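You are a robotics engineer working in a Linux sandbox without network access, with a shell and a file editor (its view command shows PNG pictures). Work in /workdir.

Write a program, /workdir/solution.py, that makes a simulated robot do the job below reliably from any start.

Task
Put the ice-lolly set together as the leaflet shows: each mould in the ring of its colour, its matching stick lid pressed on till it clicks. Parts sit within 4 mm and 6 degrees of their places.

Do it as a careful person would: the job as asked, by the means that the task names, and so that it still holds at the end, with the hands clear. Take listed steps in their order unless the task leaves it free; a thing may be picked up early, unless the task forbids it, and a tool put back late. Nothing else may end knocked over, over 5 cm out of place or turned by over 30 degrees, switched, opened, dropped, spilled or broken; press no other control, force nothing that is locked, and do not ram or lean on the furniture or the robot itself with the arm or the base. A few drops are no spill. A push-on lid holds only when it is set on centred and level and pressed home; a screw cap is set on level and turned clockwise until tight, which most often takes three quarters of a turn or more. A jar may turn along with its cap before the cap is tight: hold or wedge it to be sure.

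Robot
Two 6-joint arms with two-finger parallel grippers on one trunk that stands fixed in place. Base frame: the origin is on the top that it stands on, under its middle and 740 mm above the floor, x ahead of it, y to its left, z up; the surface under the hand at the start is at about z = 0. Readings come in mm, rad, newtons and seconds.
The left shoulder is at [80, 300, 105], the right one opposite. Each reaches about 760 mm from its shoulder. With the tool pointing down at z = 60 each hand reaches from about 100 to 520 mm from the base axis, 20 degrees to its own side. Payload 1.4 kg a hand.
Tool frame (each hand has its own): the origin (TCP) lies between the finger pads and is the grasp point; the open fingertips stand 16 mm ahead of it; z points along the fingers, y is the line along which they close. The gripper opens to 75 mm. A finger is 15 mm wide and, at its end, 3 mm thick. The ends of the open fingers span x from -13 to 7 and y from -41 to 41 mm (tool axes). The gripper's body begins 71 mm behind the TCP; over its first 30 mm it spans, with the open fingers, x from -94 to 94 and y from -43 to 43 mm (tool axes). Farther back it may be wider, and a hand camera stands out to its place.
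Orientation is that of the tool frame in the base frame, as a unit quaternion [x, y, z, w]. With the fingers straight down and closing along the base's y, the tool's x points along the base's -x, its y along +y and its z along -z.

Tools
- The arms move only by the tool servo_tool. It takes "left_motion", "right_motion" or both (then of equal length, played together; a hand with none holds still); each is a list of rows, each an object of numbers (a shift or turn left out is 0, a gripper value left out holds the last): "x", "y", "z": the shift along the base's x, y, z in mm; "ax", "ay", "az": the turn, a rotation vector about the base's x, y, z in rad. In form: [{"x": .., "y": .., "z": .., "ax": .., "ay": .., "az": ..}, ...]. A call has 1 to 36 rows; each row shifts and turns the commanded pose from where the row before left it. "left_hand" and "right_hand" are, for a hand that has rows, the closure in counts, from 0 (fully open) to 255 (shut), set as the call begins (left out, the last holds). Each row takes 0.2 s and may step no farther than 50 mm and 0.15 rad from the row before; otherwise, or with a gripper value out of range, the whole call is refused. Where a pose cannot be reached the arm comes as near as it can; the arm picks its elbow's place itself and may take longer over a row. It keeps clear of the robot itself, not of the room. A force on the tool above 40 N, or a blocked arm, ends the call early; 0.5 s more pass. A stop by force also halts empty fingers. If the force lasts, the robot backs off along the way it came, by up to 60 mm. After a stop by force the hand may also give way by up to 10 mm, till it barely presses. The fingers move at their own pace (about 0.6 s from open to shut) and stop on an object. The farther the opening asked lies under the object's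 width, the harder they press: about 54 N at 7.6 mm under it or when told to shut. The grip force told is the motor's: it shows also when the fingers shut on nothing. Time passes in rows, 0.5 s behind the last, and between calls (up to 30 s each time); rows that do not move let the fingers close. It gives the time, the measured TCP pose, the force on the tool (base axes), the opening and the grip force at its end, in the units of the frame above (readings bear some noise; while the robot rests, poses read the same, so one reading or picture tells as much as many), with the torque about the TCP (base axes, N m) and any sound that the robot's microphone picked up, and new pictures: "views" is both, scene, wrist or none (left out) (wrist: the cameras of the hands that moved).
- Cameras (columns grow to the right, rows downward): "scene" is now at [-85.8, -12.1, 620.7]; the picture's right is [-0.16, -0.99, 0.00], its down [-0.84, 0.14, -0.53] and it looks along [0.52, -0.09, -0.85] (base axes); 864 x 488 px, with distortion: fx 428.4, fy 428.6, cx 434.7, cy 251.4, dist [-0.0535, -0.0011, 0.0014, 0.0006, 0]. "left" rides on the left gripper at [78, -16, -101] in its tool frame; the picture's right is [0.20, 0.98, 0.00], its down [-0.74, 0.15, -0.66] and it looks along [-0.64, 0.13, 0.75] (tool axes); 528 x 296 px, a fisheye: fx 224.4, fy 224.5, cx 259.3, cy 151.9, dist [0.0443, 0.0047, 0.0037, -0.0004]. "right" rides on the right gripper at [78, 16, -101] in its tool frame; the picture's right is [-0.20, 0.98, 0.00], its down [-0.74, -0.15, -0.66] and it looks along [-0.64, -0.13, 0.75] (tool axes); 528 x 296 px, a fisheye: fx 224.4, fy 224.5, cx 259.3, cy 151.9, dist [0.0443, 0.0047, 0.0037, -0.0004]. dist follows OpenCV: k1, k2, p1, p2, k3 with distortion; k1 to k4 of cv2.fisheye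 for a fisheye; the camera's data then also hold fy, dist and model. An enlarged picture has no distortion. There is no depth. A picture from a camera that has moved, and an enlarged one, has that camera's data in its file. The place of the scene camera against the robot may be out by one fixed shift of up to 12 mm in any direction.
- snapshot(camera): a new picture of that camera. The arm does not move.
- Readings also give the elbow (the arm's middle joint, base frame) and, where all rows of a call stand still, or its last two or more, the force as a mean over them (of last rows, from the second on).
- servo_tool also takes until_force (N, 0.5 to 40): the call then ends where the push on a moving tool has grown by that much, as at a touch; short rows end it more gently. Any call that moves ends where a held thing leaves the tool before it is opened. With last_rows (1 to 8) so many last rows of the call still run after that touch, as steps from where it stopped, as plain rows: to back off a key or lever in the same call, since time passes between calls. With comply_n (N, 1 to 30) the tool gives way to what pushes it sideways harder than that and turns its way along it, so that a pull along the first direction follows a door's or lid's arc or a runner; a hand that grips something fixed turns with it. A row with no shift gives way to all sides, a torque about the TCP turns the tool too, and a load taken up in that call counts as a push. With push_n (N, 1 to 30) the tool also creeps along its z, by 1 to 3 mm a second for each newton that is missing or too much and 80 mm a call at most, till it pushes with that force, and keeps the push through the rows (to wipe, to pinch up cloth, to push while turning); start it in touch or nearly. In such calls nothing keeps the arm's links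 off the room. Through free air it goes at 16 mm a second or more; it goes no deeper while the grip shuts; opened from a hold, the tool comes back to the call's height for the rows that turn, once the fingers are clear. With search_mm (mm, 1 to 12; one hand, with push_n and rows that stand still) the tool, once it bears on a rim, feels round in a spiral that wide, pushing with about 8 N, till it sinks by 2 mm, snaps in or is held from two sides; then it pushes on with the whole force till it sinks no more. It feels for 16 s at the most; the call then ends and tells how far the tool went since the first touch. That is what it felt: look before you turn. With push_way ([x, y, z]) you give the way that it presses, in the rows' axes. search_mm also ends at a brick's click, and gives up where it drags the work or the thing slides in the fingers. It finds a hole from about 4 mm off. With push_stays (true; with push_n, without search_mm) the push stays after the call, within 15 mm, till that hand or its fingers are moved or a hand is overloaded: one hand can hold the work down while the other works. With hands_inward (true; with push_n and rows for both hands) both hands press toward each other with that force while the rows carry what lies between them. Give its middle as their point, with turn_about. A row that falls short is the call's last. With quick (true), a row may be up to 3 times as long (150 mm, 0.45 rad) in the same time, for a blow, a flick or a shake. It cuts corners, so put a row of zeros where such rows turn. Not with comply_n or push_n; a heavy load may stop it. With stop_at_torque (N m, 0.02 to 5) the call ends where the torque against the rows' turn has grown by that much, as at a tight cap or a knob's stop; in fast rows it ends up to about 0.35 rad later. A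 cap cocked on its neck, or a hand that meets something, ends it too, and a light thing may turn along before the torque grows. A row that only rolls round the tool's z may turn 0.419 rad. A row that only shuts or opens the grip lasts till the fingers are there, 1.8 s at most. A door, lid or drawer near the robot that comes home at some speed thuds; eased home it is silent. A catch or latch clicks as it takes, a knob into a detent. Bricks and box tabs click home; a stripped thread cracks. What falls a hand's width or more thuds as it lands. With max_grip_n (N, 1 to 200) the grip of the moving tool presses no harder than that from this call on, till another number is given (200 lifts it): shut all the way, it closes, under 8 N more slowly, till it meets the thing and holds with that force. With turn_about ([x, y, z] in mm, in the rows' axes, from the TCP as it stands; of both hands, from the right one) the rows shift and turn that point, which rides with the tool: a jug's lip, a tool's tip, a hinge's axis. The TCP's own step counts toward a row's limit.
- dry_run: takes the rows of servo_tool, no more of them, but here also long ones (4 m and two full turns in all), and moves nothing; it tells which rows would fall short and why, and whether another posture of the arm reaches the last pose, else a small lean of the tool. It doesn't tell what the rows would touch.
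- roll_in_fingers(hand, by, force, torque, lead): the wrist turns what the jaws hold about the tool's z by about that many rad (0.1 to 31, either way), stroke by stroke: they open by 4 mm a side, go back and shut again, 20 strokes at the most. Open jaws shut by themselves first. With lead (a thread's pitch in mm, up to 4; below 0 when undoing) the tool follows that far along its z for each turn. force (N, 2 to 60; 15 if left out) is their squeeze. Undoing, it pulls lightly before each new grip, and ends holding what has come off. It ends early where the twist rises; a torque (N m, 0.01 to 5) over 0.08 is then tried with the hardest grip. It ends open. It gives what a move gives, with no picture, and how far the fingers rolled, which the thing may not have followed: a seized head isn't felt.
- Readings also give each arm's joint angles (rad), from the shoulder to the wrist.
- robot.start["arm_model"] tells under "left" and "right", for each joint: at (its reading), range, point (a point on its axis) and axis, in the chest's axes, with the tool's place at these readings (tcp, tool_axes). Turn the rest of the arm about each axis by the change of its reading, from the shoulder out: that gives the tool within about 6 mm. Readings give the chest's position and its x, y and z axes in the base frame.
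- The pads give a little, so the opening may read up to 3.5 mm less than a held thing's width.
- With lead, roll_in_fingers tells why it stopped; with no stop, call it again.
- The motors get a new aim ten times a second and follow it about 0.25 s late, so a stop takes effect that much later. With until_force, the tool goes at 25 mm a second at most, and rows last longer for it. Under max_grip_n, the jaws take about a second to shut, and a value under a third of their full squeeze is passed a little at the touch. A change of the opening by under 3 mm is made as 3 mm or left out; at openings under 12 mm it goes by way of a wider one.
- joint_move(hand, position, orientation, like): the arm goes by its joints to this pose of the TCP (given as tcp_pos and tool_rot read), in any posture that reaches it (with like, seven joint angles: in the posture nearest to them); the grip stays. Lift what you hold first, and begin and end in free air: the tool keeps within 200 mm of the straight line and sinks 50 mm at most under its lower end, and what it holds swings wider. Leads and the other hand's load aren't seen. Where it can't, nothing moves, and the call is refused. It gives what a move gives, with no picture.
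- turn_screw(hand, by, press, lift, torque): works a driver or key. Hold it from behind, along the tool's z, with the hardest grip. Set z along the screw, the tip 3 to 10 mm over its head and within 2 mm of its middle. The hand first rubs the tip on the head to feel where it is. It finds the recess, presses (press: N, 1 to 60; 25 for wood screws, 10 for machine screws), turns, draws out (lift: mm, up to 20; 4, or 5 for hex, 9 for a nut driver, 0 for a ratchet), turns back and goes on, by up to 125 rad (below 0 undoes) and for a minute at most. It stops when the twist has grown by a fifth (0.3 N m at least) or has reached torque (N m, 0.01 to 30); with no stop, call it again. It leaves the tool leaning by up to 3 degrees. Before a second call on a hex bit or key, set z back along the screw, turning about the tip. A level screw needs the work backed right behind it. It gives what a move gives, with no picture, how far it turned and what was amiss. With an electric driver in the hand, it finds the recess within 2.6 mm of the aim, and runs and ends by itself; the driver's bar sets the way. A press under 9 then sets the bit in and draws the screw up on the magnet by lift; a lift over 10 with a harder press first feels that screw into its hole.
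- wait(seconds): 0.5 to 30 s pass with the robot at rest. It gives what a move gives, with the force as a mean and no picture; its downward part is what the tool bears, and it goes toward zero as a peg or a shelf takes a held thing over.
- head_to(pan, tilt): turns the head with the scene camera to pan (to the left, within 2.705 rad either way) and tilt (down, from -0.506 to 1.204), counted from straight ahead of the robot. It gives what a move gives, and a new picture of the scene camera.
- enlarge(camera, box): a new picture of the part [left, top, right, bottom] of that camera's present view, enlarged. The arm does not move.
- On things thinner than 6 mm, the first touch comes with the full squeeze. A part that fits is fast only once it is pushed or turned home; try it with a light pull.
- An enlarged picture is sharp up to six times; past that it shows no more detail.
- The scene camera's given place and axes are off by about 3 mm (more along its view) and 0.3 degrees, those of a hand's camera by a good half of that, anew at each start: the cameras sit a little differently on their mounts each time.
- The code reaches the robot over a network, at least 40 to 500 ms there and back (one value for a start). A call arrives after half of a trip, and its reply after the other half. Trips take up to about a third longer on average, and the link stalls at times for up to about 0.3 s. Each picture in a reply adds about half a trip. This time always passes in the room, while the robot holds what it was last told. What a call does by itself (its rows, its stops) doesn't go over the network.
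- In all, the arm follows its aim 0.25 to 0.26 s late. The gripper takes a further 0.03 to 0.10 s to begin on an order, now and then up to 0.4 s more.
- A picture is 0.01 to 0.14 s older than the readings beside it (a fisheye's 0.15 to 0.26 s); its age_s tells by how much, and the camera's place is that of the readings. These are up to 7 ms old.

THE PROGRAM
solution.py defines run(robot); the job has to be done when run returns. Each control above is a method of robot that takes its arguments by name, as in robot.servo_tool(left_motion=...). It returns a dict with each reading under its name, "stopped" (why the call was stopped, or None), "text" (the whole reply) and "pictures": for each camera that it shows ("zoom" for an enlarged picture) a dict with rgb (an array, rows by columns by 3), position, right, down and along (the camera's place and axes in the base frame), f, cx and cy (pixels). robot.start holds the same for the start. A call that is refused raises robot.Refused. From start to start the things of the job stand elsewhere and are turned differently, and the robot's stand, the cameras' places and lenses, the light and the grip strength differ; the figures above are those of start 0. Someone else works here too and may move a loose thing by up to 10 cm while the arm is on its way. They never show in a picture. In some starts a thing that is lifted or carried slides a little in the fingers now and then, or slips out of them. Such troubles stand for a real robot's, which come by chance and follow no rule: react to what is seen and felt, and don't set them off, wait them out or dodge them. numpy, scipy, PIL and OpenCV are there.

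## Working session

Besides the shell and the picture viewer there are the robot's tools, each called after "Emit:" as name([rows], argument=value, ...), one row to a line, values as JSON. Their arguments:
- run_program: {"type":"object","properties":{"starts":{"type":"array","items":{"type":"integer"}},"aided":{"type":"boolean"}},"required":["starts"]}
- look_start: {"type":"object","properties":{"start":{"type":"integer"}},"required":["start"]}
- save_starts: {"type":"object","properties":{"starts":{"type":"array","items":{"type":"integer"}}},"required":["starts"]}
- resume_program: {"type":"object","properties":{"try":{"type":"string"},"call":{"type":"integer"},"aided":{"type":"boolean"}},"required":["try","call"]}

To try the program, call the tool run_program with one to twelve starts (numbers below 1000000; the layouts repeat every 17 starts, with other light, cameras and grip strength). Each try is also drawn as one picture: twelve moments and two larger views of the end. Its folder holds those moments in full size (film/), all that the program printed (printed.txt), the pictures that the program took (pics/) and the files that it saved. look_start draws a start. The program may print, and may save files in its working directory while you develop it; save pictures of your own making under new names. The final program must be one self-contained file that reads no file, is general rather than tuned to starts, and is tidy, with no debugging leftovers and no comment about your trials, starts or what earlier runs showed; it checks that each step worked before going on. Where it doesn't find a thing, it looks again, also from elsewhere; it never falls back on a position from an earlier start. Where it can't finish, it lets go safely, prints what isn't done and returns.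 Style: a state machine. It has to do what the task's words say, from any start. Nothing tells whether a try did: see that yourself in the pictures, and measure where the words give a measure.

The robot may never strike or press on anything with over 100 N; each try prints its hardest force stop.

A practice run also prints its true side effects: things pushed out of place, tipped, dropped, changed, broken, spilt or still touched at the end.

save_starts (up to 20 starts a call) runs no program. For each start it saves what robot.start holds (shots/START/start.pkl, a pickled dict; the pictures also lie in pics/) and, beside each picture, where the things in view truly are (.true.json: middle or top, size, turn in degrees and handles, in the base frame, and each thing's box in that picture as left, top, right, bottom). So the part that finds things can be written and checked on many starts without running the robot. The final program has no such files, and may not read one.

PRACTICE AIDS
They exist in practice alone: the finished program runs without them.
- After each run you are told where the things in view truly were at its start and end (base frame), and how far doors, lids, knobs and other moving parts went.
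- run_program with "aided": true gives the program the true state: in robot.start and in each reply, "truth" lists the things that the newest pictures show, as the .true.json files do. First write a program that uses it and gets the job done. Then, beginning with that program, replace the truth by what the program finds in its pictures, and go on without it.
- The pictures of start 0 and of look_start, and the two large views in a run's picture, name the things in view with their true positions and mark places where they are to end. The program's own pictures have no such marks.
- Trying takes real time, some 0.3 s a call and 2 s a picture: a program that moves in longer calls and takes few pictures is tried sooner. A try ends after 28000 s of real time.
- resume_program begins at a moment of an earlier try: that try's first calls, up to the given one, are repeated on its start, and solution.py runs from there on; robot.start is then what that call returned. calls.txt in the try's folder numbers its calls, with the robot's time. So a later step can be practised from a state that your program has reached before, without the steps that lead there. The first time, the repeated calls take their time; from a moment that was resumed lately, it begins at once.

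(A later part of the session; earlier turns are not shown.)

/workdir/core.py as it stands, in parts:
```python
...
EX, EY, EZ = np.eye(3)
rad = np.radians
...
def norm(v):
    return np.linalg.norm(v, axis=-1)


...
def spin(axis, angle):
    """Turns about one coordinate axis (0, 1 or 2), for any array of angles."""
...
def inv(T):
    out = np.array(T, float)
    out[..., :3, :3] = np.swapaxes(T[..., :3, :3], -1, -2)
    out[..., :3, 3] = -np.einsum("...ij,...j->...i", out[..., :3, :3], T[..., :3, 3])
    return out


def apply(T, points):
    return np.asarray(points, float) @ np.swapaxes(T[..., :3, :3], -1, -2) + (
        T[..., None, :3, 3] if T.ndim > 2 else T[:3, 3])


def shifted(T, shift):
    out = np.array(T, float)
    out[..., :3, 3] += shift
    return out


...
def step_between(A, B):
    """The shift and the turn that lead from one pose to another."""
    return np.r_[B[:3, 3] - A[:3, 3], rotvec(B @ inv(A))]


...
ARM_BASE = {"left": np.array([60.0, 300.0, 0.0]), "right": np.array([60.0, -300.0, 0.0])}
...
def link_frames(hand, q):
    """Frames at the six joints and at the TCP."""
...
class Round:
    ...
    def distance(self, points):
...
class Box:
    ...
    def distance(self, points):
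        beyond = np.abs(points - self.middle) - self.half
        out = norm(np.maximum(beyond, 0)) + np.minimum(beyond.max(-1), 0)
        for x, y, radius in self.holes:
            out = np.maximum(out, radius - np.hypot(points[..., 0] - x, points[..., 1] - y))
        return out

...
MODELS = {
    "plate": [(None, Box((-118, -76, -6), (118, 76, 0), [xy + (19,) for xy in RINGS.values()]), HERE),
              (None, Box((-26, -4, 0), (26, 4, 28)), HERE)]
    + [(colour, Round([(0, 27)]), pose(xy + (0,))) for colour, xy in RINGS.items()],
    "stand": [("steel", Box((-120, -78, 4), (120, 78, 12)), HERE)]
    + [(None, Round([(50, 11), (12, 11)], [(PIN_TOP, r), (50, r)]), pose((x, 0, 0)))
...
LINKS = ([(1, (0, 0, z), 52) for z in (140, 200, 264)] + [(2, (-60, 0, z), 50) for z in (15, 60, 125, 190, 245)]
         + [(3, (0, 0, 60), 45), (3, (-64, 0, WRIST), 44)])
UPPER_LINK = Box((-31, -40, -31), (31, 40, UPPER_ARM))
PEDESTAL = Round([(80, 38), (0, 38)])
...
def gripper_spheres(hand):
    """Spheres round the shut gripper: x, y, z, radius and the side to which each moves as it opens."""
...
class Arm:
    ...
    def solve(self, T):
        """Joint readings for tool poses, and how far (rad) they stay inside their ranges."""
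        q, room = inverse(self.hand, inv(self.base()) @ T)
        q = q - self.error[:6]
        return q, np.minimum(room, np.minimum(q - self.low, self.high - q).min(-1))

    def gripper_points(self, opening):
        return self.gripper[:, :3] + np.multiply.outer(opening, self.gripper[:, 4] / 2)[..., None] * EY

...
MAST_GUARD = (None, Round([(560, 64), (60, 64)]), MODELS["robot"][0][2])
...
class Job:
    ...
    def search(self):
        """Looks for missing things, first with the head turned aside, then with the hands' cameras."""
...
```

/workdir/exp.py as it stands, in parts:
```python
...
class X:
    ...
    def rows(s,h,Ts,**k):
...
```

```bash
cd /workdir && cat t_157.py; echo ------; cat t_157b.py; echo -----; cat dev.py; cat solution_stub.py; cat t_end.py; cat lt.sh lg.sh
```

```text
from t_phantom import *
st=sorted(glob.glob('runs/045_start157/state_*_seat_lid.pkl'),key=lambda f:int(f.split('_')[-3]))
J=undump(st[0]); arm=J.arms[0]; print(np.degrees(arm.error[:6]),arm.error[6:9],arm.error[12:15])
J.arm=arm; lid=J.known('lid','yellow'); mould=J.known('mould','yellow'); J.part=lid; ims=[]
for name,h in (('341',60),('362',32),('419',60),('440',32)):
    pic=load(f'runs/044_start157/pics/{name}_zoom')
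    Tr=camera_pose(pic)@inv(arm.mount); arm.q=inverse('left',Tr)[0]; v=arm.view_of(pic)
    lid.T=shifted(mould.T,h*EZ)
    for k in range(2):
        T=J.likeliest(lid,v,[(lid.T,IN_HAND,r,w) for r,w in((8,1.15),(21,1))]); lid.T=T
        f=fit_thing(lid,v,IN_HAND,8,[t for t in J.things if t is not lid],PLATE_TOP)
    M=J.mouth_in(v,mould); hold=inv(arm.tool())@T
    tips=Obstacles(Thing('lid',hold).placed()).clearance(arm.gripper_points(30.0)[None],arm.gripper[:,3],9.0)
    print(name,'tcp read',Tr[:3,3],'cam z',v.T[2,3].round(1),'lid-mould',T[:3,3]-M[:3,3],'mould',M[:3,3]-mould.T[:3,3],'hold',hold[:3,3],hold[:3,2].round(2).tolist(),'share %.2f'%f.share,'tips',tips)
    ims.append(overlay(v,[(LID,T),(MOULD,M)],1))
    ims[-1]=np.clip(ims[-1]*1.0,0,255).astype(np.uint8)
cv2.imwrite('v/pl.png',np.vstack([np.hstack(ims[:2]),np.hstack(ims[2:])]))
    
print()
for name,h in (('341',60),('362',32),('419',60),('440',32)):
    pic=load(f'runs/044_start157/pics/{name}_zoom')
    Tr=camera_pose(pic)@inv(arm.mount); arm.q=inverse('left',Tr)[0]; v=arm.view_of(pic)
    lid.T=shifted(mould.T,h*EZ); lid.T=J.likeliest(lid,v,[(lid.T,IN_HAND,r,w) for r,w in((8,1.15),(21,1))])
    for slack,reach in ((LEVEL,12),((5,5,5,.004,.004,.02),12),((6,6,6,.004,.004,.02),21)):
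        T,m=J.assess(mould,v,slack,reach); print(name,slack[2],reach,T[:3,3]-mould.T[:3,3],round(m),end=' | ')
    print()
------
from t_phantom import *
import time
st=sorted(glob.glob('runs/045_start157/state_*_seat_lid.pkl'),key=lambda f:int(f.split('_')[-3]))
J=undump(st[0]); J.planner.grips=Planner(J.arms,J.things).grips; arm=J.arms[0]
J.arms[1].q=J.arms[1].target=PARK
J.arm=arm; lid=J.known('lid','yellow'); mould=J.known('mould','yellow'); J.part=lid; hold=None
for name in ('419','415','419','435','440'):
    pic=load(f'runs/044_start157/pics/{name}_zoom')
    Tr=camera_pose(pic)@inv(arm.mount); arm.q=inverse('left',Tr)[0]; v=arm.view_of(pic)
    if hold is None: hold=inv(arm.tool())@shifted(mould.T,60*EZ)
    for turn, reach, weight in ((0, 8, 1.15), (0, 21, 1), (0.3, 21, 1), (-0.3, 21, 1)):
        lid.T=arm.tool()@spin(1,turn)@hold; T,m=J.assess(lid,v,IN_HAND,reach); H=inv(arm.tool())@T; print('   ',H[:3,3],H[:3,2].round(2).tolist(),round(m*weight))
    T=J.likeliest(lid,v,[(arm.tool() @ spin(1, turn) @ hold, IN_HAND, reach, weight) for turn, reach, weight in ((0, 8, 1.15), (0, 21, 1), (0.3, 21, 1), (-0.3, 21, 1))]); hold=inv(arm.tool())@T
    print(name,hold[:3,3])
arm.q=arm.target=PARK
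for d in (0,1,2,3,4):
    H=hold@pose(d*EZ); t=time.process_time(); b=J.planner.set_down(arm,lid,H,16,mould.T); print(d,bool(J.planner.stance_for(arm,lid,H,16,mould.T,WORST_RISK)),b and b.part_T[:3,3],round(time.process_time()-t,1))
-----
"""Development wrapper: logs calls, states and fits to files in the run's folder."""
import sys, pickle, time, traceback, json, glob, os, copyreg
sys.path.insert(0,'/workdir')
import core
from core import *
from dv import overlay, undump
np.set_printoptions(precision=1,suppress=True,linewidth=200)
cv2.setNumThreads(1)
LOG=open('log.txt','w'); TRACK=open('track.txt','w')
def log(*a): print(*a,file=LOG,flush=True)
class Proxy:
    def __init__(s,robot,n=0): s.r=robot; s.start=robot.start; s.Refused=robot.Refused; s.n=n; s.truth={}; s.note(robot.start); s.t=0
    def note(s,rep):
        t=rep.get('truth') or []
        for o in (t['things'] if isinstance(t,dict) else t):
            old=s.truth.get(o['name']); s.truth[o['name']]=o
            if old and 'shirt' not in o['name'] and norm(np.subtract(o['centre'],old['centre']))>6 and not (JOB and JOB.part and tname(JOB.part)==o['name'] and JOB.hold is not None): log('  MOVED',o['name'],old['centre'],'->',o['centre'],'t',o.get('tilt'),'call',s.n)
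    def __getattr__(s,name):
        f=getattr(s.r,name)
        def call(**k):
            s.n+=1; rep=f(**k); s.note(rep)
            if name=='enlarge' and k['camera'] in HANDS:
                a=JOB.arms[HANDS.index(k['camera'])]; d=rep['pictures']['zoom']['position']-(forward(a.hand,a.q)@a.mount)[:3,3]
                if norm(d)>0.6: log('   #drift',d)
            if name=='joint_move':
                h=k['hand']; T=forward(h,joints_from_reading(h,rep[h+'_joint angles'])); G=JOB.arms[HANDS.index(h)].aim
                log(f"   ANCHOR #{s.n} t{rep['time']} {h} off",T[:3,3]-G[:3,3],f"{np.degrees(apart(T,G)[1]):.1f}d",rep['stopped'],rep['text'][:100].replace('\n',' | '))
            if name=='servo_tool':
                s.t=rep['time']
                extra=[l for l in rep['text'].split('\n') if l and not l.startswith(('left_','right_','time','chest','head','truth')) and 'allow a turn' not in l and 'so far' not in l and l!=rep['stopped']]
                h='left' if 'left_motion' in k else 'right'; a=JOB.arms[HANDS.index(h)]
                q=joints_from_reading(h,rep[h+'_joint angles']); T=forward(h,q); qc=inverse(h,a.aim)[0]
                opts={x:v for x,v in k.items() if not x.endswith('motion')}
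                who=sys._getframe(3).f_code.co_name; G=stepped(a.aim,-a.lead)
                print(json.dumps([h,who,JOB.hold is not None,a.q.tolist(),qc.tolist(),q.tolist(),rep[h+'_ft_force'],rep[h+'_torque']]),file=TRACK,flush=True)
                log(f"   #{s.n} t{rep['time']} {h[0]} {who} {len(k[h+'_motion'])} {opts or ''} off",T[:3,3]-G[:3,3],f"{np.degrees(apart(T,G)[1]):.1f}d F",rep[h+'_ft_force'],'gap',rep[h+'_finger_gap'],*(['T',rep[h+'_torque'],[(o['centre'],o['tilt']) for n,o in s.truth.items() if n.startswith(JOB.part.colour)]] if who=='push' else []),*(['**',rep['stopped'],extra] if extra or rep['stopped'] else []))
            return rep
        return call
JOB=None; FITS=[0]
def tname(t): return {'plate':'white rack plate','stand':'steel lolly stand'}.get(t.kind) or f"{t.colour} {'lolly mould' if t.kind=='mould' else 'stick lid'}"
def brief(t): return f"{t.name} {t.middle()} t{np.degrees(np.arccos(np.clip(t.T[2,2],-1,1))):.0f}{'' if t.sure else ' unsure'}"
_assess=Job.assess; CASES=open('cases.pkl','wb')
_fit=core.fit_thing
def fit_thing_kept(*a,**k):
    f=_fit(*a,**k); fit_thing_kept.last=(a[0],f); return f
core.fit_thing=fit_thing_kept
def assess(self,thing,view,slack,reach=12.0,least=0.18):
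    T,merit=_assess(self,thing,view,slack,reach,least); shown,f=fit_thing_kept.last
    k=1
    while sys._getframe(k).f_code.co_name in('measured','locate','ring_in','mouth_in'): k+=1
    who=sys._getframe(k).f_code.co_name; o=self.robot.truth.get(tname(thing))
    pickle.dump(dict(call=self.robot.n,who=who,T=view.T,white=self.white if view.size[0]>600 else self.arm.white,thing=(thing.kind,thing.T,thing.colour),slack=slack,reach=reach,clicked=set(self.clicked),
        things=[(t.kind,t.T,t.colour,t.seated) for t in self.things if t is not thing],truth=o,tool=self.arm.tool()),CASES); CASES.flush()
    if who=='likeliest':
        fr=sys._getframe(k); trials=fr.f_locals['trials']; HOLDS_.append((merit*trials[len(HOLDS_)][3],thing.T,shown,f))
        if len(HOLDS_)<len(trials): return T,merit
        j=int(np.argmax([h[0] for h in HOLDS_])); m,_,shown,f=HOLDS_[j]; before=HOLDS_[0][1]; who=sys._getframe(k+1).f_code.co_name+f'[{j}]'; HOLDS_.clear()
    else: m,before=merit,thing.T
    FITS[0]+=1; n=FITS[0]
    turn=angle_between(f.T[:3,2],before[:3,2]) if thing.shape else apart(f.T,before)[1]
    tr=f"| vs truth {(thing.middle(f.T)+(11*EZ if thing.kind=='plate' else 0))-o['centre']} t{o['tilt']}" if o else ''
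    log(f"  fit{n} {who} {thing.name} at",f.T[:3,3],f"t{np.degrees(np.arccos(min(1,f.T[2,2]))):.1f} moved",f.T[:3,3]-before[:3,3],f"{np.degrees(turn):.1f}d n={f.count} share={f.share:.2f}{'' if m else ' REJECTED'}",tr)
    cv2.imwrite(f'fit{n:03d}.jpg',overlay(view,[(s,T) for c,s,T in shown.placed(f.T) if c in HUES]),[1,80])
    return T,merit
Job.assess=assess; HOLDS_=[]
_mouth=Job.mouth_in
def mouth_in(self,view,mould):
    T=_mouth(self,view,mould); o=self.robot.truth.get(tname(mould))
    log(f'  mouth height {view.T[2,3]-97:.0f} at',T[:3,3],*(['vs truth',mould.middle(T)-o['centre']] if o else []))
    return T
Job.mouth_in=mouth_in
_conf=Sight.confirms
def confirms(self,thing):
    r=_conf(self,thing)
    if not r:
        FITS[0]+=1; log(f'  fit{FITS[0]} NOT CONFIRMED',brief(thing),self.agreement(thing,self.view.mask(thing.colour)) if thing.shape else '')
        cv2.imwrite(f'fit{FITS[0]:03d}.jpg',overlay(self.view,[(s,T) for c,s,T in thing.placed()]),[1,80])
    return r
Sight.confirms=confirms
_fp=Sight.find_parts
def find_parts(self,colour,kinds):
    r=_fp(self,colour,kinds)
    if JOB.robot.n>15:
        for p in r: log('  found',brief(p))
    return r
Sight.find_parts=find_parts
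_learn=Arm.learn
def learn(self,view,things,doubt):
    n=len(self.marks); m=_learn(self,view,things,doubt); FITS[0]+=1
    e=self.error
    log(f"  fit{FITS[0]} learn {self.hand} doubt {doubt:.0f} miss {m or -1:.1f} marks +{len(self.marks)-n} q",self.q,'err',np.degrees(e[:6]),e[6:9])
    cv2.imwrite(f'fit{FITS[0]:03d}.jpg',overlay(view,[(s,T) for t in things for c,s,T in t.placed() if c in COLOURS and apply(inv(view.T),T[:3,3])[2]>60],2),[1,70])
    return m
Arm.learn=learn
RISK=[0]; _adopt=Job.adopt
def adopt(self,part,plan):
    m=_adopt(self,part,plan)
    if m: RISK[0]=m.risk
    return m
Job.adopt=adopt
def slim(cls,drop):
    def make(o): return (object.__new__,(cls,),{k:v for k,v in vars(o).items() if k not in drop})
    return make
class Pk(pickle.Pickler):
    dispatch_table={**copyreg.dispatch_table,View:slim(View,('image','hsv','masks','edges')),Planner:slim(Planner,('grips',))}
    def persistent_id(s,o): return 'robot' if isinstance(o,Proxy) else None
def dump(job,f): Pk(open(f,'wb')).dump(job)
def wrap_state(name):
    f=getattr(Job,name)
    def g(self):
        t=time.process_time(); log(f"> {name} {self.part.name if self.part and name not in ('choose','check','survey') else ''} call {self.robot.n}")
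        if name in SAVE_AT: dump(self,f'state_{self.robot.n}_{name}.pkl')
        try: r=f(self)
        except Exception as e: log('!!',name,repr(e)); dump(self,f'trouble_{self.robot.n}.pkl'); raise
        if name=='choose' and r and r.__name__=='reach':
            take,put=self.take,self.put; G=inv(take.part_T)@take.tool
            log(f"  PLAN {brief(self.part)} {take.arm.hand} w{take.width:.0f} lean {np.degrees(np.arctan2(np.hypot(G[0,2],G[1,2]),-G[2,2]))*np.sign(-G[2,0]):.0f} r{RISK[0]:.1f} to",
                *(['SEAT'] if self.to_seat else [put.part_T[:3,3],f"t{np.degrees(np.arccos(min(1,put.part_T[2,2]))):.0f}"] if put else ['ROLL' if take.stroke else 'PINCH']),'ways at',G[:3,3],'z',take.tool[:3,2].round(2).tolist(),*[np.round(w).astype(int).tolist() for w in (take.empty,take.loaded)+((put.loaded,put.empty) if put else ())],f'cpu {time.process_time()-t:.1f}')
            COUNT['carries']+=1
        if name=='verify': log('  VERIFIED' if self.part.seated else '  rests',brief(self.part))
        if STOP and STOP(self,name): return None
        return r
    g.__name__=name; setattr(Job,name,g)
SAVE_AT=('choose','seat_lid','press','recover','seat_plate'); STOP=None; COUNT={'carries':0}
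STATES=[n for n in 'audit begin check survey calibrate inspect search choose reach grasp carry lay_down seat_plate seat_mould seat_lid press release verify recover unload let_go finish give_up roll approach'.split() if hasattr(Job,n)]
for n in STATES: wrap_state(n)
def run(robot,resume=None,state=None):
    global JOB
    t=time.time()
    if resume:
        _,n,name=os.path.basename(resume)[:-4].split('_',2); P=Proxy(robot,int(n)); JOB=undump('/workdir/runs/'+resume,P)
        JOB.planner.grips=Planner(JOB.arms,JOB.things).grips
        if not hasattr(JOB,'audit_due'): JOB.audit_due=True
        for a in JOB.arms:
            if not hasattr(a,'low'): a.low,a.high=JOINT_LOW,JOINT_HIGH
            if not hasattr(a,'postures'): a.postures,a.doubt=[a.q]*12,7.
        for thing in JOB.things: thing.shape=SHAPES.get(thing.kind); thing.members=Thing(thing.kind,thing.T,thing.colour).members
    else: P=Proxy(robot); JOB=Job(P); name='begin'
    import builtins
    core.print=lambda *a: log('PRINT',*a)
    try: JOB.run(getattr(JOB,state or name))
    except Exception: log(traceback.format_exc()); print(traceback.format_exc()[-500:])
    json.dump(P.truth,open('end.json','w'))
    print(f'calls {P.n} undone {len(JOB.undone())} carries {COUNT["carries"]} troubles {JOB.troubles} real {time.time()-t:.0f}s cpu {time.process_time():.0f}s')
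import sys
sys.path.insert(0,'/workdir')
import dev
def run(robot): dev.run(robot)
"""End check from the last logged truth of aided runs."""
import sys,glob,json,numpy as np
from core import RINGS
for d in sorted(sum((glob.glob(f'/workdir/runs/{r}_start*') for r in sys.argv[1:]),[])):
    try: t=json.load(open(d+'/end.json'))
    except FileNotFoundError: print(d,'no end'); continue
    s=t['steel lolly stand']; a=np.radians(s['yaw']); R=np.array([[np.cos(a),-np.sin(a)],[np.sin(a),np.cos(a)]])
    e=[np.linalg.norm(np.array(t['white rack plate']['centre'])-(*s['centre'][:2],67))]; tl=[]
    for c,xy in RINGS.items():
        for n,z in (('lolly mould',54.5),('stick lid',89)):
            o=t[f'{c} {n}']; e.append(np.linalg.norm(np.array(o['centre'])-(*(R@xy+s['centre'][:2]),z))); tl.append(o['tilt'])
    print(d[14:],f'{max(e):.1f}mm {max(tl)}deg',end=' | ')
#!/bin/bash
# lt.sh run start [width]: plans, troubles and results only (plain successes folded)
python3 - $@ <<'P'
import sys,re
L=[l.rstrip() for l in open(f'/workdir/runs/{sys.argv[1]}_start{sys.argv[2]}/log.txt')]
w=int(sys.argv[3]) if len(sys.argv)>3 else 130; call=0; out=[]
for l in L:
    m=re.match(r'> \w+ .*call (\d+)',l)
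    if m: call=m.group(1)
    if re.search(r'PLAN|ANCHOR|MOVED|^!!|VERIFIED|  rests|NOT CONF|found|Traceback|Error|^> (search|unload|give_up|let_go|inspect|roll)',l):
        l=re.sub(r' ways .*','',l).replace('np.float64',''); l=re.sub(r'(\d)\.\d*',r'\1',l); l=re.sub(r'\[ +','[',l); l=re.sub(r' +',' ',l).replace("Trouble(","").strip()
        if 'VERIFIED' in l and out and 'PLAN' in out[-1]:
            out[-1]='ok '+' '.join(out[-1].split()[2:4]); continue
        out.append(f'{call} {l}'[:w])
s='\n'.join(out); print(re.sub(r'(?m)^(ok .*)\n(?=ok )',r'\1; ',s))
P
#!/bin/bash
# lg.sh run start [width]: log without plain moves
grep -v "^   #[^*]*$" /workdir/runs/$1_start$2/log.txt | cut -c1-${3:-200}
```

```bash
cd /workdir && cat src/p1_geometry.py | head -180
```

```text
"""Puts the ice-lolly set together: the plate on its stand, the moulds in their rings, the lids pressed on.

The program keeps a model of everything on the table, fitted to the outlines in the cameras' pictures, and plans
each carry in it. The state machine is the class Job at the end of this file.
"""

from copy import copy
from itertools import combinations, islice, product

import cv2
import numpy as np
from scipy.optimize import least_squares
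from scipy.sparse.csgraph import dijkstra
from scipy.spatial.transform import Rotation

# ---------------------------------------------------------------------------
# Rigid transforms (4 x 4 matrices, mm and rad)
# ---------------------------------------------------------------------------

EX, EY, EZ = np.eye(3)
rad = np.radians


def unit(v):
    v = np.asarray(v, float)
    return v / (np.linalg.norm(v, axis=-1, keepdims=True) + 1e-12)


def norm(v):
    return np.linalg.norm(v, axis=-1)


def angle_between(a, b):
    return float(np.arccos(np.clip(unit(a) @ unit(b), -1, 1)))


def rotvec(T):
    return Rotation.from_matrix(T[..., :3, :3]).as_rotvec()


def pose(position=(0, 0, 0), turn=(0, 0, 0)):
    T = np.eye(4)
    T[:3, :3] = cv2.Rodrigues(np.asarray(turn, float))[0]
    T[:3, 3] = position
    return T


def spin(axis, angle):
    """Turns about one coordinate axis (0, 1 or 2), for any array of angles."""
    angle = np.asarray(angle, float)
    T = np.tile(np.eye(4), angle.shape + (1, 1))
    i, j = (axis + 1) % 3, (axis + 2) % 3
    T[..., i, i] = T[..., j, j] = np.cos(angle)
    T[..., j, i] = np.sin(angle)
    T[..., i, j] = -np.sin(angle)
    return T


def inv(T):
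    out = np.array(T, float)
    out[..., :3, :3] = np.swapaxes(T[..., :3, :3], -1, -2)
    out[..., :3, 3] = -np.einsum("...ij,...j->...i", out[..., :3, :3], T[..., :3, 3])
    return out


def apply(T, points):
    return np.asarray(points, float) @ np.swapaxes(T[..., :3, :3], -1, -2) + (
        T[..., None, :3, 3] if T.ndim > 2 else T[:3, 3])


def shifted(T, shift):
    out = np.array(T, float)
    out[..., :3, 3] += shift
    return out


def turned(T, turn, about):
    """T turned by a rotation vector about a fixed point."""
    return pose(about, turn) @ pose(-np.asarray(about, float)) @ T


def turn_from_to(a, b):
    return unit(np.cross(a, b)) * angle_between(a, b)


def flat_pose(x, y, z, yaw):
    return pose((x, y, z), (0, 0, yaw))


def yaw_of(T):
    return float(np.arctan2(T[1, 0], T[0, 0]))


def axial_pose(origin, axis):
    """Pose of a round part: z along its axis, y level."""
    tilt, yaw = np.arccos(np.clip(unit(axis)[2], -1, 1)), np.arctan2(axis[1], axis[0])
    return shifted(spin(2, yaw) @ spin(1, tilt), origin)


def blend(A, B, shares):
    """Poses on the straight way from A to B."""
    shares = np.asarray(shares, float)[:, None]
    out = np.tile(np.eye(4), (len(shares), 1, 1))
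    out[:, :3, :3] = Rotation.from_rotvec(shares * rotvec(B @ inv(A))).as_matrix() @ A[:3, :3]
    out[:, :3, 3] = A[:3, 3] + shares * (B[:3, 3] - A[:3, 3])
    return out


def step_between(A, B):
    """The shift and the turn that lead from one pose to another."""
    return np.r_[B[:3, 3] - A[:3, 3], rotvec(B @ inv(A))]


def stepped(T, step):
    return shifted(turned(T, step[3:], T[:3, 3]), step[:3])


def apart(A, B):
    """Distance and angle between two poses."""
    return tuple(norm(step_between(A, B).reshape(2, 3)).tolist())


# ---------------------------------------------------------------------------
# Arm kinematics. Joints are counted as for the right arm: base, shoulder,
# elbow, wrist pitch, wrist yaw (0 = straight), roll.
# ---------------------------------------------------------------------------

HANDS = ("left", "right")
ARM_BASE = {"left": np.array([60.0, 300.0, 0.0]), "right": np.array([60.0, -300.0, 0.0])}
SHOULDER = np.array([20.0, 0.0, 105.1])
UPPER_ARM = 264.0
FOREARM = np.array([-60.0, 0.0, 245.0])
WRIST = 73.6
TOOL = np.array([44.0, 0.0, 166.7])
JOINT_LOW = np.array([-2.58, -1.535, 0.035, -1.535, -1.535, -2.059])
JOINT_HIGH = np.array([2.58, 2.059, 3.054, 1.535, 1.535, 2.059])


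def joints_from_reading(hand, reading):
    mirror = 1.0 if hand == "right" else -1.0
    a = np.asarray(reading, float)
    return np.array([mirror * a[0], a[1], a[3], a[4], mirror * (a[5] - np.pi / 2), mirror * a[6]])


def link_frames(hand, q):
    """Frames at the six joints and at the TCP."""
    q = np.asarray(q, float)
    frames = [shifted(spin(2, q[..., 0]), ARM_BASE[hand])]
    steps = ((SHOULDER, 1), (UPPER_ARM * EZ, 1), (FOREARM, 1), (WRIST * EZ, 0), (0 * EZ, 2))
    for k, (offset, axis) in enumerate(steps):
        frames.append(frames[-1] @ shifted(spin(axis, q[..., k + 1]), offset))
    frames.append(frames[-1] @ pose(TOOL))
    return frames


def forward(hand, q):
    return link_frames(hand, q)[-1]


def inverse(hand, T):
    """Joint angles for tool poses, and how far (about rad) the arm is from being stretched or folded."""
    R = T[..., :3, :3]
    w = T[..., :3, 3] - R @ TOOL - ARM_BASE[hand]
    base = np.arctan2(w[..., 1], w[..., 0])
    M = spin(2, -base)[..., :3, :3] @ R
    pitch = (np.arctan2(M[..., 0, 2], M[..., 2, 2]) + 0.5) % (2 * np.pi) - 0.5
    yaw = -np.arcsin(np.clip(M[..., 1, 2], -1, 1))
    roll = np.arctan2(M[..., 1, 0], M[..., 1, 1])
    out = np.hypot(w[..., 0], w[..., 1])
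    r = out - SHOULDER[0] - WRIST * np.sin(pitch)
    z = w[..., 2] - SHOULDER[2] - WRIST * np.cos(pitch)
    span, fore = np.hypot(r, z) + 1e-9, norm(FOREARM)
    bend = np.arccos(np.clip((span ** 2 - UPPER_ARM ** 2 - fore ** 2) / (2 * UPPER_ARM * fore), -1, 1))
    shoulder = np.arctan2(r, z) - np.arctan2(fore * np.sin(bend), UPPER_ARM + fore * np.cos(bend))
    elbow = bend - np.arctan2(FOREARM[0], FOREARM[2])
    q = np.stack([base, shoulder, elbow, pitch - shoulder - elbow, yaw, roll], -1)
    stretch = np.where(bend > 0, bend - 0.3, (UPPER_ARM + fore - span) / 200 - 0.3)
    return q, np.minimum(stretch / 2, (out - 90) / 200)
```

```bash
cd /workdir && cat > t_guard.py <<'E'
from core import *
np.set_printoptions(precision=1,suppress=True,linewidth=200)
print([ (type(s).__name__, T[:3,3], vars(s).get('half'), vars(s).get('height'), vars(s).get('radius')) for c,s,T in MODELS['robot']])
for hand,q in (('left',[-0.81, -0.194, 2.32, 1.326, 0.229, 0.941]),('right',[1.312, 0.393, 1.901, -0.003, -0.629, 0.105])):
    q=np.array(q); fr=link_frames(hand,q); g=gripper_spheres(hand)
    print(hand,'tcp',fr[-1][:3,3],'axes',fr[-1][:3,:3].T.round(2).tolist())
    pts=apply(fr[-1],g[:,:3]+ (50*g[:,4]/2)[:,None]*EY); r=g[:,3]
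    links=np.stack([fr[k][:3,:]@(*c,1) for k,c,_ in LINKS]); lr=np.array([x for _,_,x in LINKS])
    P=np.vstack([links,pts]); R=np.r_[lr,r]; loc=[('L',k,c) for k,c,_ in LINKS]+[('G',*x[:3].round(0)) for x in g]
    for name,d in (('upper',UPPER_LINK.distance(apply(inv(fr[1]),P))-R),('ped',PEDESTAL.distance(apply(inv(fr[0]),P))-R),('mast',MAST_GUARD[1].distance(apply(inv(MAST_GUARD[2]),P))-R),
       ('leftbase axis',norm((P-ARM_BASE['left'])[:,:2])-R)):
        d=d.copy()
        if name!='mast' : d[:3]=999
        if name in('upper','ped'): d[:len(LINKS)]=999
        for k in np.argsort(d)[:3]: print('  ',name,round(d[k],1),loc[k],P[k])
E
python3 t_guard.py; grep -n '"robot"' -A4 src/p2_shapes.py
```

```text
[('Round', array([7., 0., 0.]), None, array([ 40.,   0., 560.,  40.]), array([56., 56., 34., 34.])), ('Box', array([ 60., 300.,   0.]), array([ 36., 101.,   2.]), None, None), ('Box', array([  60., -300.,    0.]), array([ 36., 101.,   2.]), None, None)]
left tcp [133.3 218.3  61.5] axes [[0.14, 0.99, 0.01], [0.92, -0.13, -0.37], [-0.37, 0.06, -0.93]]
   upper 28.9 ('G', np.float64(4.0), np.float64(-3.0), np.float64(0.0)) [108.5 226.2  72. ]
   upper 29.3 ('G', np.float64(3.0), np.float64(-4.0), np.float64(-10.0)) [110.8 224.5  81.7]
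   upper 30.2 ('G', np.float64(5.0), np.float64(-2.0), np.float64(7.0)) [106.5 227.1  65.3]
   ped 45.0 ('G', np.float64(6.0), np.float64(-2.0), np.float64(14.0)) [104.4 228.1  58. ]
   ped 46.3 ('G', np.float64(5.0), np.float64(-2.0), np.float64(7.0)) [106.5 227.1  65.3]
   ped 47.5 ('G', np.float64(4.0), np.float64(-3.0), np.float64(0.0)) [108.5 226.2  72. ]
   mast 89.7 ('G', np.float64(-90.0), np.float64(-26.0), np.float64(-62.0)) [ 96.4 132.4 137.7]
   mast 95.7 ('G', np.float64(-80.0), np.float64(-14.0), np.float64(-64.0)) [109.2 141.1 135.3]
   mast 99.1 ('G', np.float64(-90.0), np.float64(-42.0), np.float64(-82.0)) [112.1 130.  152.8]
   leftbase axis -36.5 ('L', 2, (-60, 0, 15)) [ 69.3 290.2 407.2]
   leftbase axis 1.7 ('L', 2, (-60, 0, 60)) [ 95.7 262.5 383.5]
   leftbase axis 57.0 ('L', 2, (-60, 0, 125)) [133.7 222.5 349.2]
right tcp [ 81.9 180.6  63.3] axes [[-0.26, -0.66, -0.71], [-0.87, -0.15, 0.46], [-0.41, 0.74, -0.53]]
   upper 247.6 ('G', np.float64(-44.0), np.float64(0.0), np.float64(-175.0)) [165.7  80.4 187.7]
   upper 249.1 ('G', np.float64(86.0), np.float64(18.0), np.float64(-113.0)) [90.4 38.  71.1]
   upper 265.8 ('G', np.float64(55.0), np.float64(12.0), np.float64(-122.0)) [107.9  52.7  94.8]
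   ped 277.3 ('G', np.float64(86.0), np.float64(18.0), np.float64(-113.0)) [90.4 38.  71.1]
   ped 303.3 ('G', np.float64(55.0), np.float64(12.0), np.float64(-122.0)) [107.9  52.7  94.8]
   ped 322.9 ('G', np.float64(30.0), np.float64(6.0), np.float64(-122.0)) [119.   69.9 110. ]
   mast 3.6 ('G', np.float64(86.0), np.float64(18.0), np.float64(-113.0)) [90.4 38.  71.1]
   mast 15.9 ('L', 2, (-60, 0, 125)) [125.1 -54.  311.2]
   mast 16.8 ('L', 2, (-60, 0, 190)) [137.6  -6.8 268.2]
   leftbase axis 106.3 ('G', np.float64(-8.0), np.float64(-2.0), np.float64(14.0)) [101.  200.3  48.5]
   leftbase axis 106.4 ('G', np.float64(-8.0), np.float64(2.0), np.float64(14.0)) [ 54.8 192.2  73.2]
   leftbase axis 108.5 ('G', np.float64(-3.0), np.float64(-2.0), np.float64(14.0)) [ 99.9 197.4  45.5]
170:    "robot": [(None, Round([(40, 56), (0, 56)], [(560, 34), (40, 34)]), pose((7, 0, 0)))]
171-    + [(None, Box((-36, -101, 0), (36, 101, 4)), pose(base)) for base in ARM_BASE.values()],
172-}
173-
174-
```

```bash
cd /workdir && cat > solution.py <<'E'
import sys,re
sys.path.insert(0,'/workdir')
from core import *
np.set_printoptions(precision=0,suppress=True,linewidth=200)
def run(robot):
    L=open('log.txt','w')
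    hand='left'; arm=Arm(robot,hand); g=gripper_spheres(hand)
    def probe(tag,poses,axis):
        q,room=arm.solve(np.array(poses)); n=int(np.argmin(np.r_[room>0.0,False]))
        if n<3: print(tag,'joints',file=L); return
        poses=poses[:n]; rows=[]; prev=arm.aim
        for T in poses:
            rows.append(dict(zip(("x","y","z","ax","ay","az"),step_between(prev,T).tolist()))); prev=T
        try: t=robot.dry_run(**{hand+'_motion':rows})['text']
        except Exception as e: print(tag,'refused',str(e)[:100],file=L); return
        m=re.search(r'\(row (\d+): ([^;]*);',t)
        k=int(m.group(1))-1 if m else n-1
        P=apply(poses[k],arm.gripper_points(75.0)); d=norm((P-axis)[:,:2])-g[:,3]; low=P[:,2]-g[:,3]<110
        j=np.argmin(np.where(low,d,999))
        print(tag,'row',k,'of',n,m and m.group(2)[-22:],'r %.0f'%d[j],P[j]-axis,'local',g[j,:3],file=L,flush=True)
    B=ARM_BASE[hand]
    for z in (25,60):
        for th in (-90,-60,-45,-30,0,45):
            for lean in (0.45,):
                a=rad(th)
                probe(f'ped z{z} th{th}',[shifted(spin(2,a)@spin(1,np.pi+lean),B+r*np.array([np.cos(a),np.sin(a),0])+z*EZ) for r in np.arange(160,55,-3)],B)
    M=np.array([7.,0,0])
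    for z in (20,40,60,80):
        for th in (20,60):
            a=rad(th); w=np.array([np.cos(a),np.sin(a),0])
            probe(f'mast z{z} th{th}',[shifted(spin(2,a+np.pi)@spin(1,np.pi-0.7)@spin(2,np.pi if th==20 else np.pi/2),M+r*w+z*EZ) for r in np.arange(160,55,-3)],M)
E
```

```text
(no output)
```

Emit:
run_program(starts=[0])

```text
start 0: the program ran to its end; ended at 3 s after 16 calls; force stops 0; side effects: none; picture: runs/049_start0/film.png
truly, at the start (base frame, mm): steel lolly stand middle [353.0, -59.0, 34.0], turned 92.0 degrees; white rack plate middle [246.0, -367.0, 25.0], turned -111.0 degrees; green lolly mould middle [490.0, 233.0, 51.0], turned -99.0 degrees; purple lolly mould middle [415.0, 225.0, 51.0], turned -90.0 degrees; orange lolly mould middle [503.0, 124.0, 51.0], turned 50.0 degrees; yellow lolly mould middle [131.0, 140.0, 19.0], turned 90.0 degrees; red lolly mould middle [245.0, 219.0, 51.0], turned 163.0 degrees; blue lolly mould middle [498.0, 307.0, 51.0], turned -89.0 degrees; blue stick lid middle [526.0, -132.0, 24.0], turned -152.0 degrees; yellow stick lid middle [555.0, -363.0, 24.0], turned -26.0 degrees; red stick lid middle [441.0, -552.0, 24.0], turned -120.0 degrees; orange stick lid middle [414.0, -301.0, 56.0], turned -85.0 degrees; green stick lid middle [421.0, -381.0, 56.0], turned -85.0 degrees; purple stick lid middle [429.0, -460.0, 56.0], turned -85.0 degrees; left mould board middle [375.0, 225.0, 22.0], turned -90.0 degrees; small teal t-shirt middle [369.0, 449.0, 43.0], its own corners (two of the hem, then the upper outer ends) [[363.0, 514.0, 5.0], [372.0, 456.0, 5.0], [263.0, 413.0, 5.0], [444.0, 502.0, 5.0]], the middle of its top edge [347.0, 403.0, 12.0], 16% lying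 open
truly, at the end (base frame, mm): steel lolly stand middle [353.0, -59.0, 34.0], turned 92.0 degrees; white rack plate middle [246.0, -367.0, 25.0], turned -111.0 degrees; green lolly mould middle [490.0, 233.0, 51.0], turned -99.0 degrees; purple lolly mould middle [415.0, 225.0, 51.0], turned -90.0 degrees; orange lolly mould middle [503.0, 124.0, 51.0], turned 50.0 degrees; yellow lolly mould middle [131.0, 140.0, 19.0], turned 90.0 degrees; red lolly mould middle [245.0, 219.0, 51.0], turned 163.0 degrees; blue lolly mould middle [498.0, 307.0, 51.0], turned -89.0 degrees; blue stick lid middle [526.0, -132.0, 24.0], turned -152.0 degrees; yellow stick lid middle [555.0, -363.0, 24.0], turned -26.0 degrees; red stick lid middle [441.0, -552.0, 24.0], turned -120.0 degrees; orange stick lid middle [414.0, -301.0, 56.0], turned -85.0 degrees; green stick lid middle [421.0, -381.0, 56.0], turned -85.0 degrees; purple stick lid middle [429.0, -460.0, 56.0], turned -85.0 degrees; left mould board middle [375.0, 225.0, 22.0], turned -90.0 degrees; small teal t-shirt middle [369.0, 449.0, 43.0], its own corners (two of the hem, then the upper outer ends) [[363.0, 514.0, 5.0], [372.0, 456.0, 5.0], [263.0, 413.0, 5.0], [444.0, 502.0, 5.0]], the middle of its top edge [347.0, 403.0, 12.0], 16% lying open
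```

```bash
cd /workdir && cat runs/049_start0/log.txt
```

```text
ped z25 th-90 row 0 of 35  meet the robot's body r 152 [ -39. -149.   14.] local [ 6. -2. 14.]
ped z25 th-60 row 19 of 35  meet the robot's body r 98 [ 12. -99.  14.] local [ 6. -2. 14.]
ped z25 th-45 row 19 of 35  meet the robot's body r 98 [ 37. -92.  14.] local [ 6. -2. 14.]
ped z25 th-30 row 19 of 35  meet the robot's body r 98 [ 60. -80.  14.] local [ 6. -2. 14.]
ped z25 th0 row 18 of 35  meet the robot's body r 101 [ 95. -39.  14.] local [ 6. -2. 14.]
ped z25 th45 row 19 of 35  meet the robot's body r 98 [37. 92. 14.] local [ 6.  2. 14.]
ped z60 th-90 row 0 of 35  meet the robot's body r 152 [ -39. -149.   49.] local [ 6. -2. 14.]
ped z60 th-60 row 15 of 35  meet the robot's body r 109 [  18. -109.   49.] local [ 6. -2. 14.]
ped z60 th-45 row 20 of 35  meet the robot's body r 95 [ 35. -90.  49.] local [ 6. -2. 14.]
ped z60 th-30 row 23 of 35  meet the robot's body r 87 [ 50. -74.  49.] local [ 6. -2. 14.]
ped z60 th0 row 23 of 35  meet the robot's body r 87 [ 80. -39.  49.] local [ 6. -2. 14.]
ped z60 th45 row 20 of 35  meet the robot's body r 95 [90. 35. 49.] local [ 6. -2. 14.]
mast z20 th20 row 34 of 35 None r 58 [ 55. -21.  12.] local [ 6. -2. 14.]
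mast z20 th60 joints
mast z40 th20 row 34 of 35 None r 58 [ 55. -21.  32.] local [ 6. -2. 14.]
mast z40 th60 joints
mast z60 th20 row 34 of 35 None r 58 [ 55. -21.  52.] local [ 6. -2. 14.]
mast z60 th60 joints
mast z80 th20 row 34 of 35 None r 58 [ 55. -21.  72.] local [ 6. -2. 14.]
mast z80 th60 joints
```

```bash
cd /workdir && cat > solution.py <<'E'
import sys,re
sys.path.insert(0,'/workdir')
from core import *
np.set_printoptions(precision=0,suppress=True,linewidth=200)
def run(robot):
    L=open('log.txt','w')
    g=gripper_spheres('right')
    def probe(arm,tag,poses,axis):
        hand=arm.hand; g=arm.gripper
        q,room=arm.solve(np.array(poses)); n=int(np.argmin(np.r_[room>0.0,False]))
        if n<3: print(tag,'joints',file=L); return
        poses=poses[:n]; rows=[]; prev=arm.aim
        for T in poses:
            rows.append(dict(zip(("x","y","z","ax","ay","az"),step_between(prev,T).tolist()))); prev=T
        try: t=robot.dry_run(**{hand+'_motion':rows})['text']
        except Exception as e: print(tag,'refused',str(e)[:100],file=L); return
        m=re.search(r'\(row (\d+): ([^;]*);',t)
        k=int(m.group(1))-1 if m else n-1
        P=apply(poses[k],arm.gripper_points(75.0)); d=norm((P-axis)[:,:2])-g[:,3]; j=np.argmin(d)
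        print(tag,'row',k,'of',n,m.group(2)[-22:] if m else t[:150],'r %.0f'%d[j],P[j]-axis,'local',g[j,:3],file=L,flush=True)
    arm=Arm(robot,'left'); M=np.array([7.,0,0])
    for z in (20,40,60,90):
        for th in (0,):
            a=rad(th); w=np.array([np.cos(a),np.sin(a),0])
            # tool straight down, camera toward the mast / away from it
            probe(arm,f'down z{z}',[shifted(spin(2,-1.5)@spin(1,np.pi),M+r*w+z*EZ) for r in np.arange(200,60,-4)],M)
            probe(arm,f'lean z{z}',[shifted(spin(2,-1.5)@spin(0,0.6)@spin(1,np.pi),M+r*w+z*EZ) for r in np.arange(200,60,-4)],M)
            probe(arm,f'lean- z{z}',[shifted(spin(2,-1.5)@spin(0,-0.6)@spin(1,np.pi),M+r*w+z*EZ) for r in np.arange(200,60,-4)],M)
    for z in (20,45,70):
        probe(arm,f'fwd z{z}',[shifted(spin(2,-1.75)@spin(1,np.pi-0.7),M+r*np.array([0.17,0.98,0])+z*EZ) for r in np.arange(170,40,-4)],M)
    B=ARM_BASE['right']
    for z in (20,45,70):
        probe(arm,f'other z{z}',[shifted(spin(2,-1.45)@spin(1,np.pi-0.9),B+r*np.array([0.7,0.7,0])+z*EZ) for r in np.arange(200,60,-4)],B)
E
```

```text
(no output)
```

Emit:
run_program(starts=[0])

```text
start 0: the program ran to its end; ended at 3 s after 14 calls; force stops 0; side effects: none; picture: runs/050_start0/film.png
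truly, at the start (base frame, mm): steel lolly stand middle [353.0, -59.0, 34.0], turned 92.0 degrees; white rack plate middle [246.0, -367.0, 25.0], turned -111.0 degrees; green lolly mould middle [490.0, 233.0, 51.0], turned -99.0 degrees; purple lolly mould middle [415.0, 225.0, 51.0], turned -90.0 degrees; orange lolly mould middle [503.0, 124.0, 51.0], turned 50.0 degrees; yellow lolly mould middle [131.0, 140.0, 19.0], turned 90.0 degrees; red lolly mould middle [245.0, 219.0, 51.0], turned 163.0 degrees; blue lolly mould middle [498.0, 307.0, 51.0], turned -89.0 degrees; blue stick lid middle [526.0, -132.0, 24.0], turned -152.0 degrees; yellow stick lid middle [555.0, -363.0, 24.0], turned -26.0 degrees; red stick lid middle [441.0, -552.0, 24.0], turned -120.0 degrees; orange stick lid middle [414.0, -301.0, 56.0], turned -85.0 degrees; green stick lid middle [421.0, -381.0, 56.0], turned -85.0 degrees; purple stick lid middle [429.0, -460.0, 56.0], turned -85.0 degrees; left mould board middle [375.0, 225.0, 22.0], turned -90.0 degrees; small teal t-shirt middle [369.0, 449.0, 43.0], its own corners (two of the hem, then the upper outer ends) [[363.0, 514.0, 5.0], [372.0, 456.0, 5.0], [263.0, 413.0, 5.0], [444.0, 502.0, 5.0]], the middle of its top edge [347.0, 403.0, 12.0], 16% lying open
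truly, at the end (base frame, mm): steel lolly stand middle [353.0, -59.0, 34.0], turned 92.0 degrees; white rack plate middle [246.0, -367.0, 25.0], turned -111.0 degrees; green lolly mould middle [490.0, 233.0, 51.0], turned -99.0 degrees; purple lolly mould middle [415.0, 225.0, 51.0], turned -90.0 degrees; orange lolly mould middle [503.0, 124.0, 51.0], turned 50.0 degrees; yellow lolly mould middle [131.0, 140.0, 19.0], turned 90.0 degrees; red lolly mould middle [245.0, 219.0, 51.0], turned 163.0 degrees; blue lolly mould middle [498.0, 307.0, 51.0], turned -89.0 degrees; blue stick lid middle [526.0, -132.0, 24.0], turned -152.0 degrees; yellow stick lid middle [555.0, -363.0, 24.0], turned -26.0 degrees; red stick lid middle [441.0, -552.0, 24.0], turned -120.0 degrees; orange stick lid middle [414.0, -301.0, 56.0], turned -85.0 degrees; green stick lid middle [421.0, -381.0, 56.0], turned -85.0 degrees; purple stick lid middle [429.0, -460.0, 56.0], turned -85.0 degrees; left mould board middle [375.0, 225.0, 22.0], turned -90.0 degrees; small teal t-shirt middle [369.0, 449.0, 43.0], its own corners (two of the hem, then the upper outer ends) [[363.0, 514.0, 5.0], [372.0, 456.0, 5.0], [263.0, 413.0, 5.0], [444.0, 502.0, 5.0]], the middle of its top edge [347.0, 403.0, 12.0], 16% lying open
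```

```bash
cd /workdir && cat runs/050_start0/log.txt
```

```text
down z20 row 27 of 35  meet the robot's body r 28 [ 41. -11.  84.] local [ -8. -14. -64.]
lean z20 row 18 of 35  meet the robot's body r 24 [ 33. -51. 164.] local [ -44.    0. -175.]
lean- z20 row 29 of 35  meet the robot's body r 42 [43.  3. 30.] local [ 6. -2. 14.]
down z40 row 28 of 35  meet the robot's body r 24 [ 37. -11. 104.] local [ -8. -14. -64.]
lean z40 row 19 of 35  meet the robot's body r 22 [ 29. -51. 184.] local [ -44.    0. -175.]
lean- z40 row 30 of 35  meet the robot's body r 38 [39.  3. 50.] local [ 6. -2. 14.]
down z60 row 29 of 35  meet the robot's body r 20 [ 33. -11. 124.] local [ -8. -14. -64.]
lean z60 row 23 of 35  meet the robot's body r 16 [ 31. -10. 115.] local [ -5. -33. -89.]
lean- z60 row 34 of 35  meet the robot's body r 22 [23.  3. 70.] local [ 6. -2. 14.]
down z90 row 34 of 35  meet the robot's body r 2 [ 13. -11. 154.] local [ -8. -14. -64.]
lean z90 row 26 of 35  meet the robot's body r 5 [ 19. -10. 145.] local [ -5. -33. -89.]
lean- z90 joints
fwd z20 joints
fwd z45 joints
fwd z70 joints
other z20 row 18 of 35  meet the robot's body r 74 [ 27.  75. 129.] local [-90. -26. -62.]
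other z45 row 20 of 35  meet the robot's body r 66 [ 22.  69. 154.] local [-90. -26. -62.]
other z70 row 21 of 35  meet the robot's body r 63 [ 19.  66. 179.] local [-90. -26. -62.]
```

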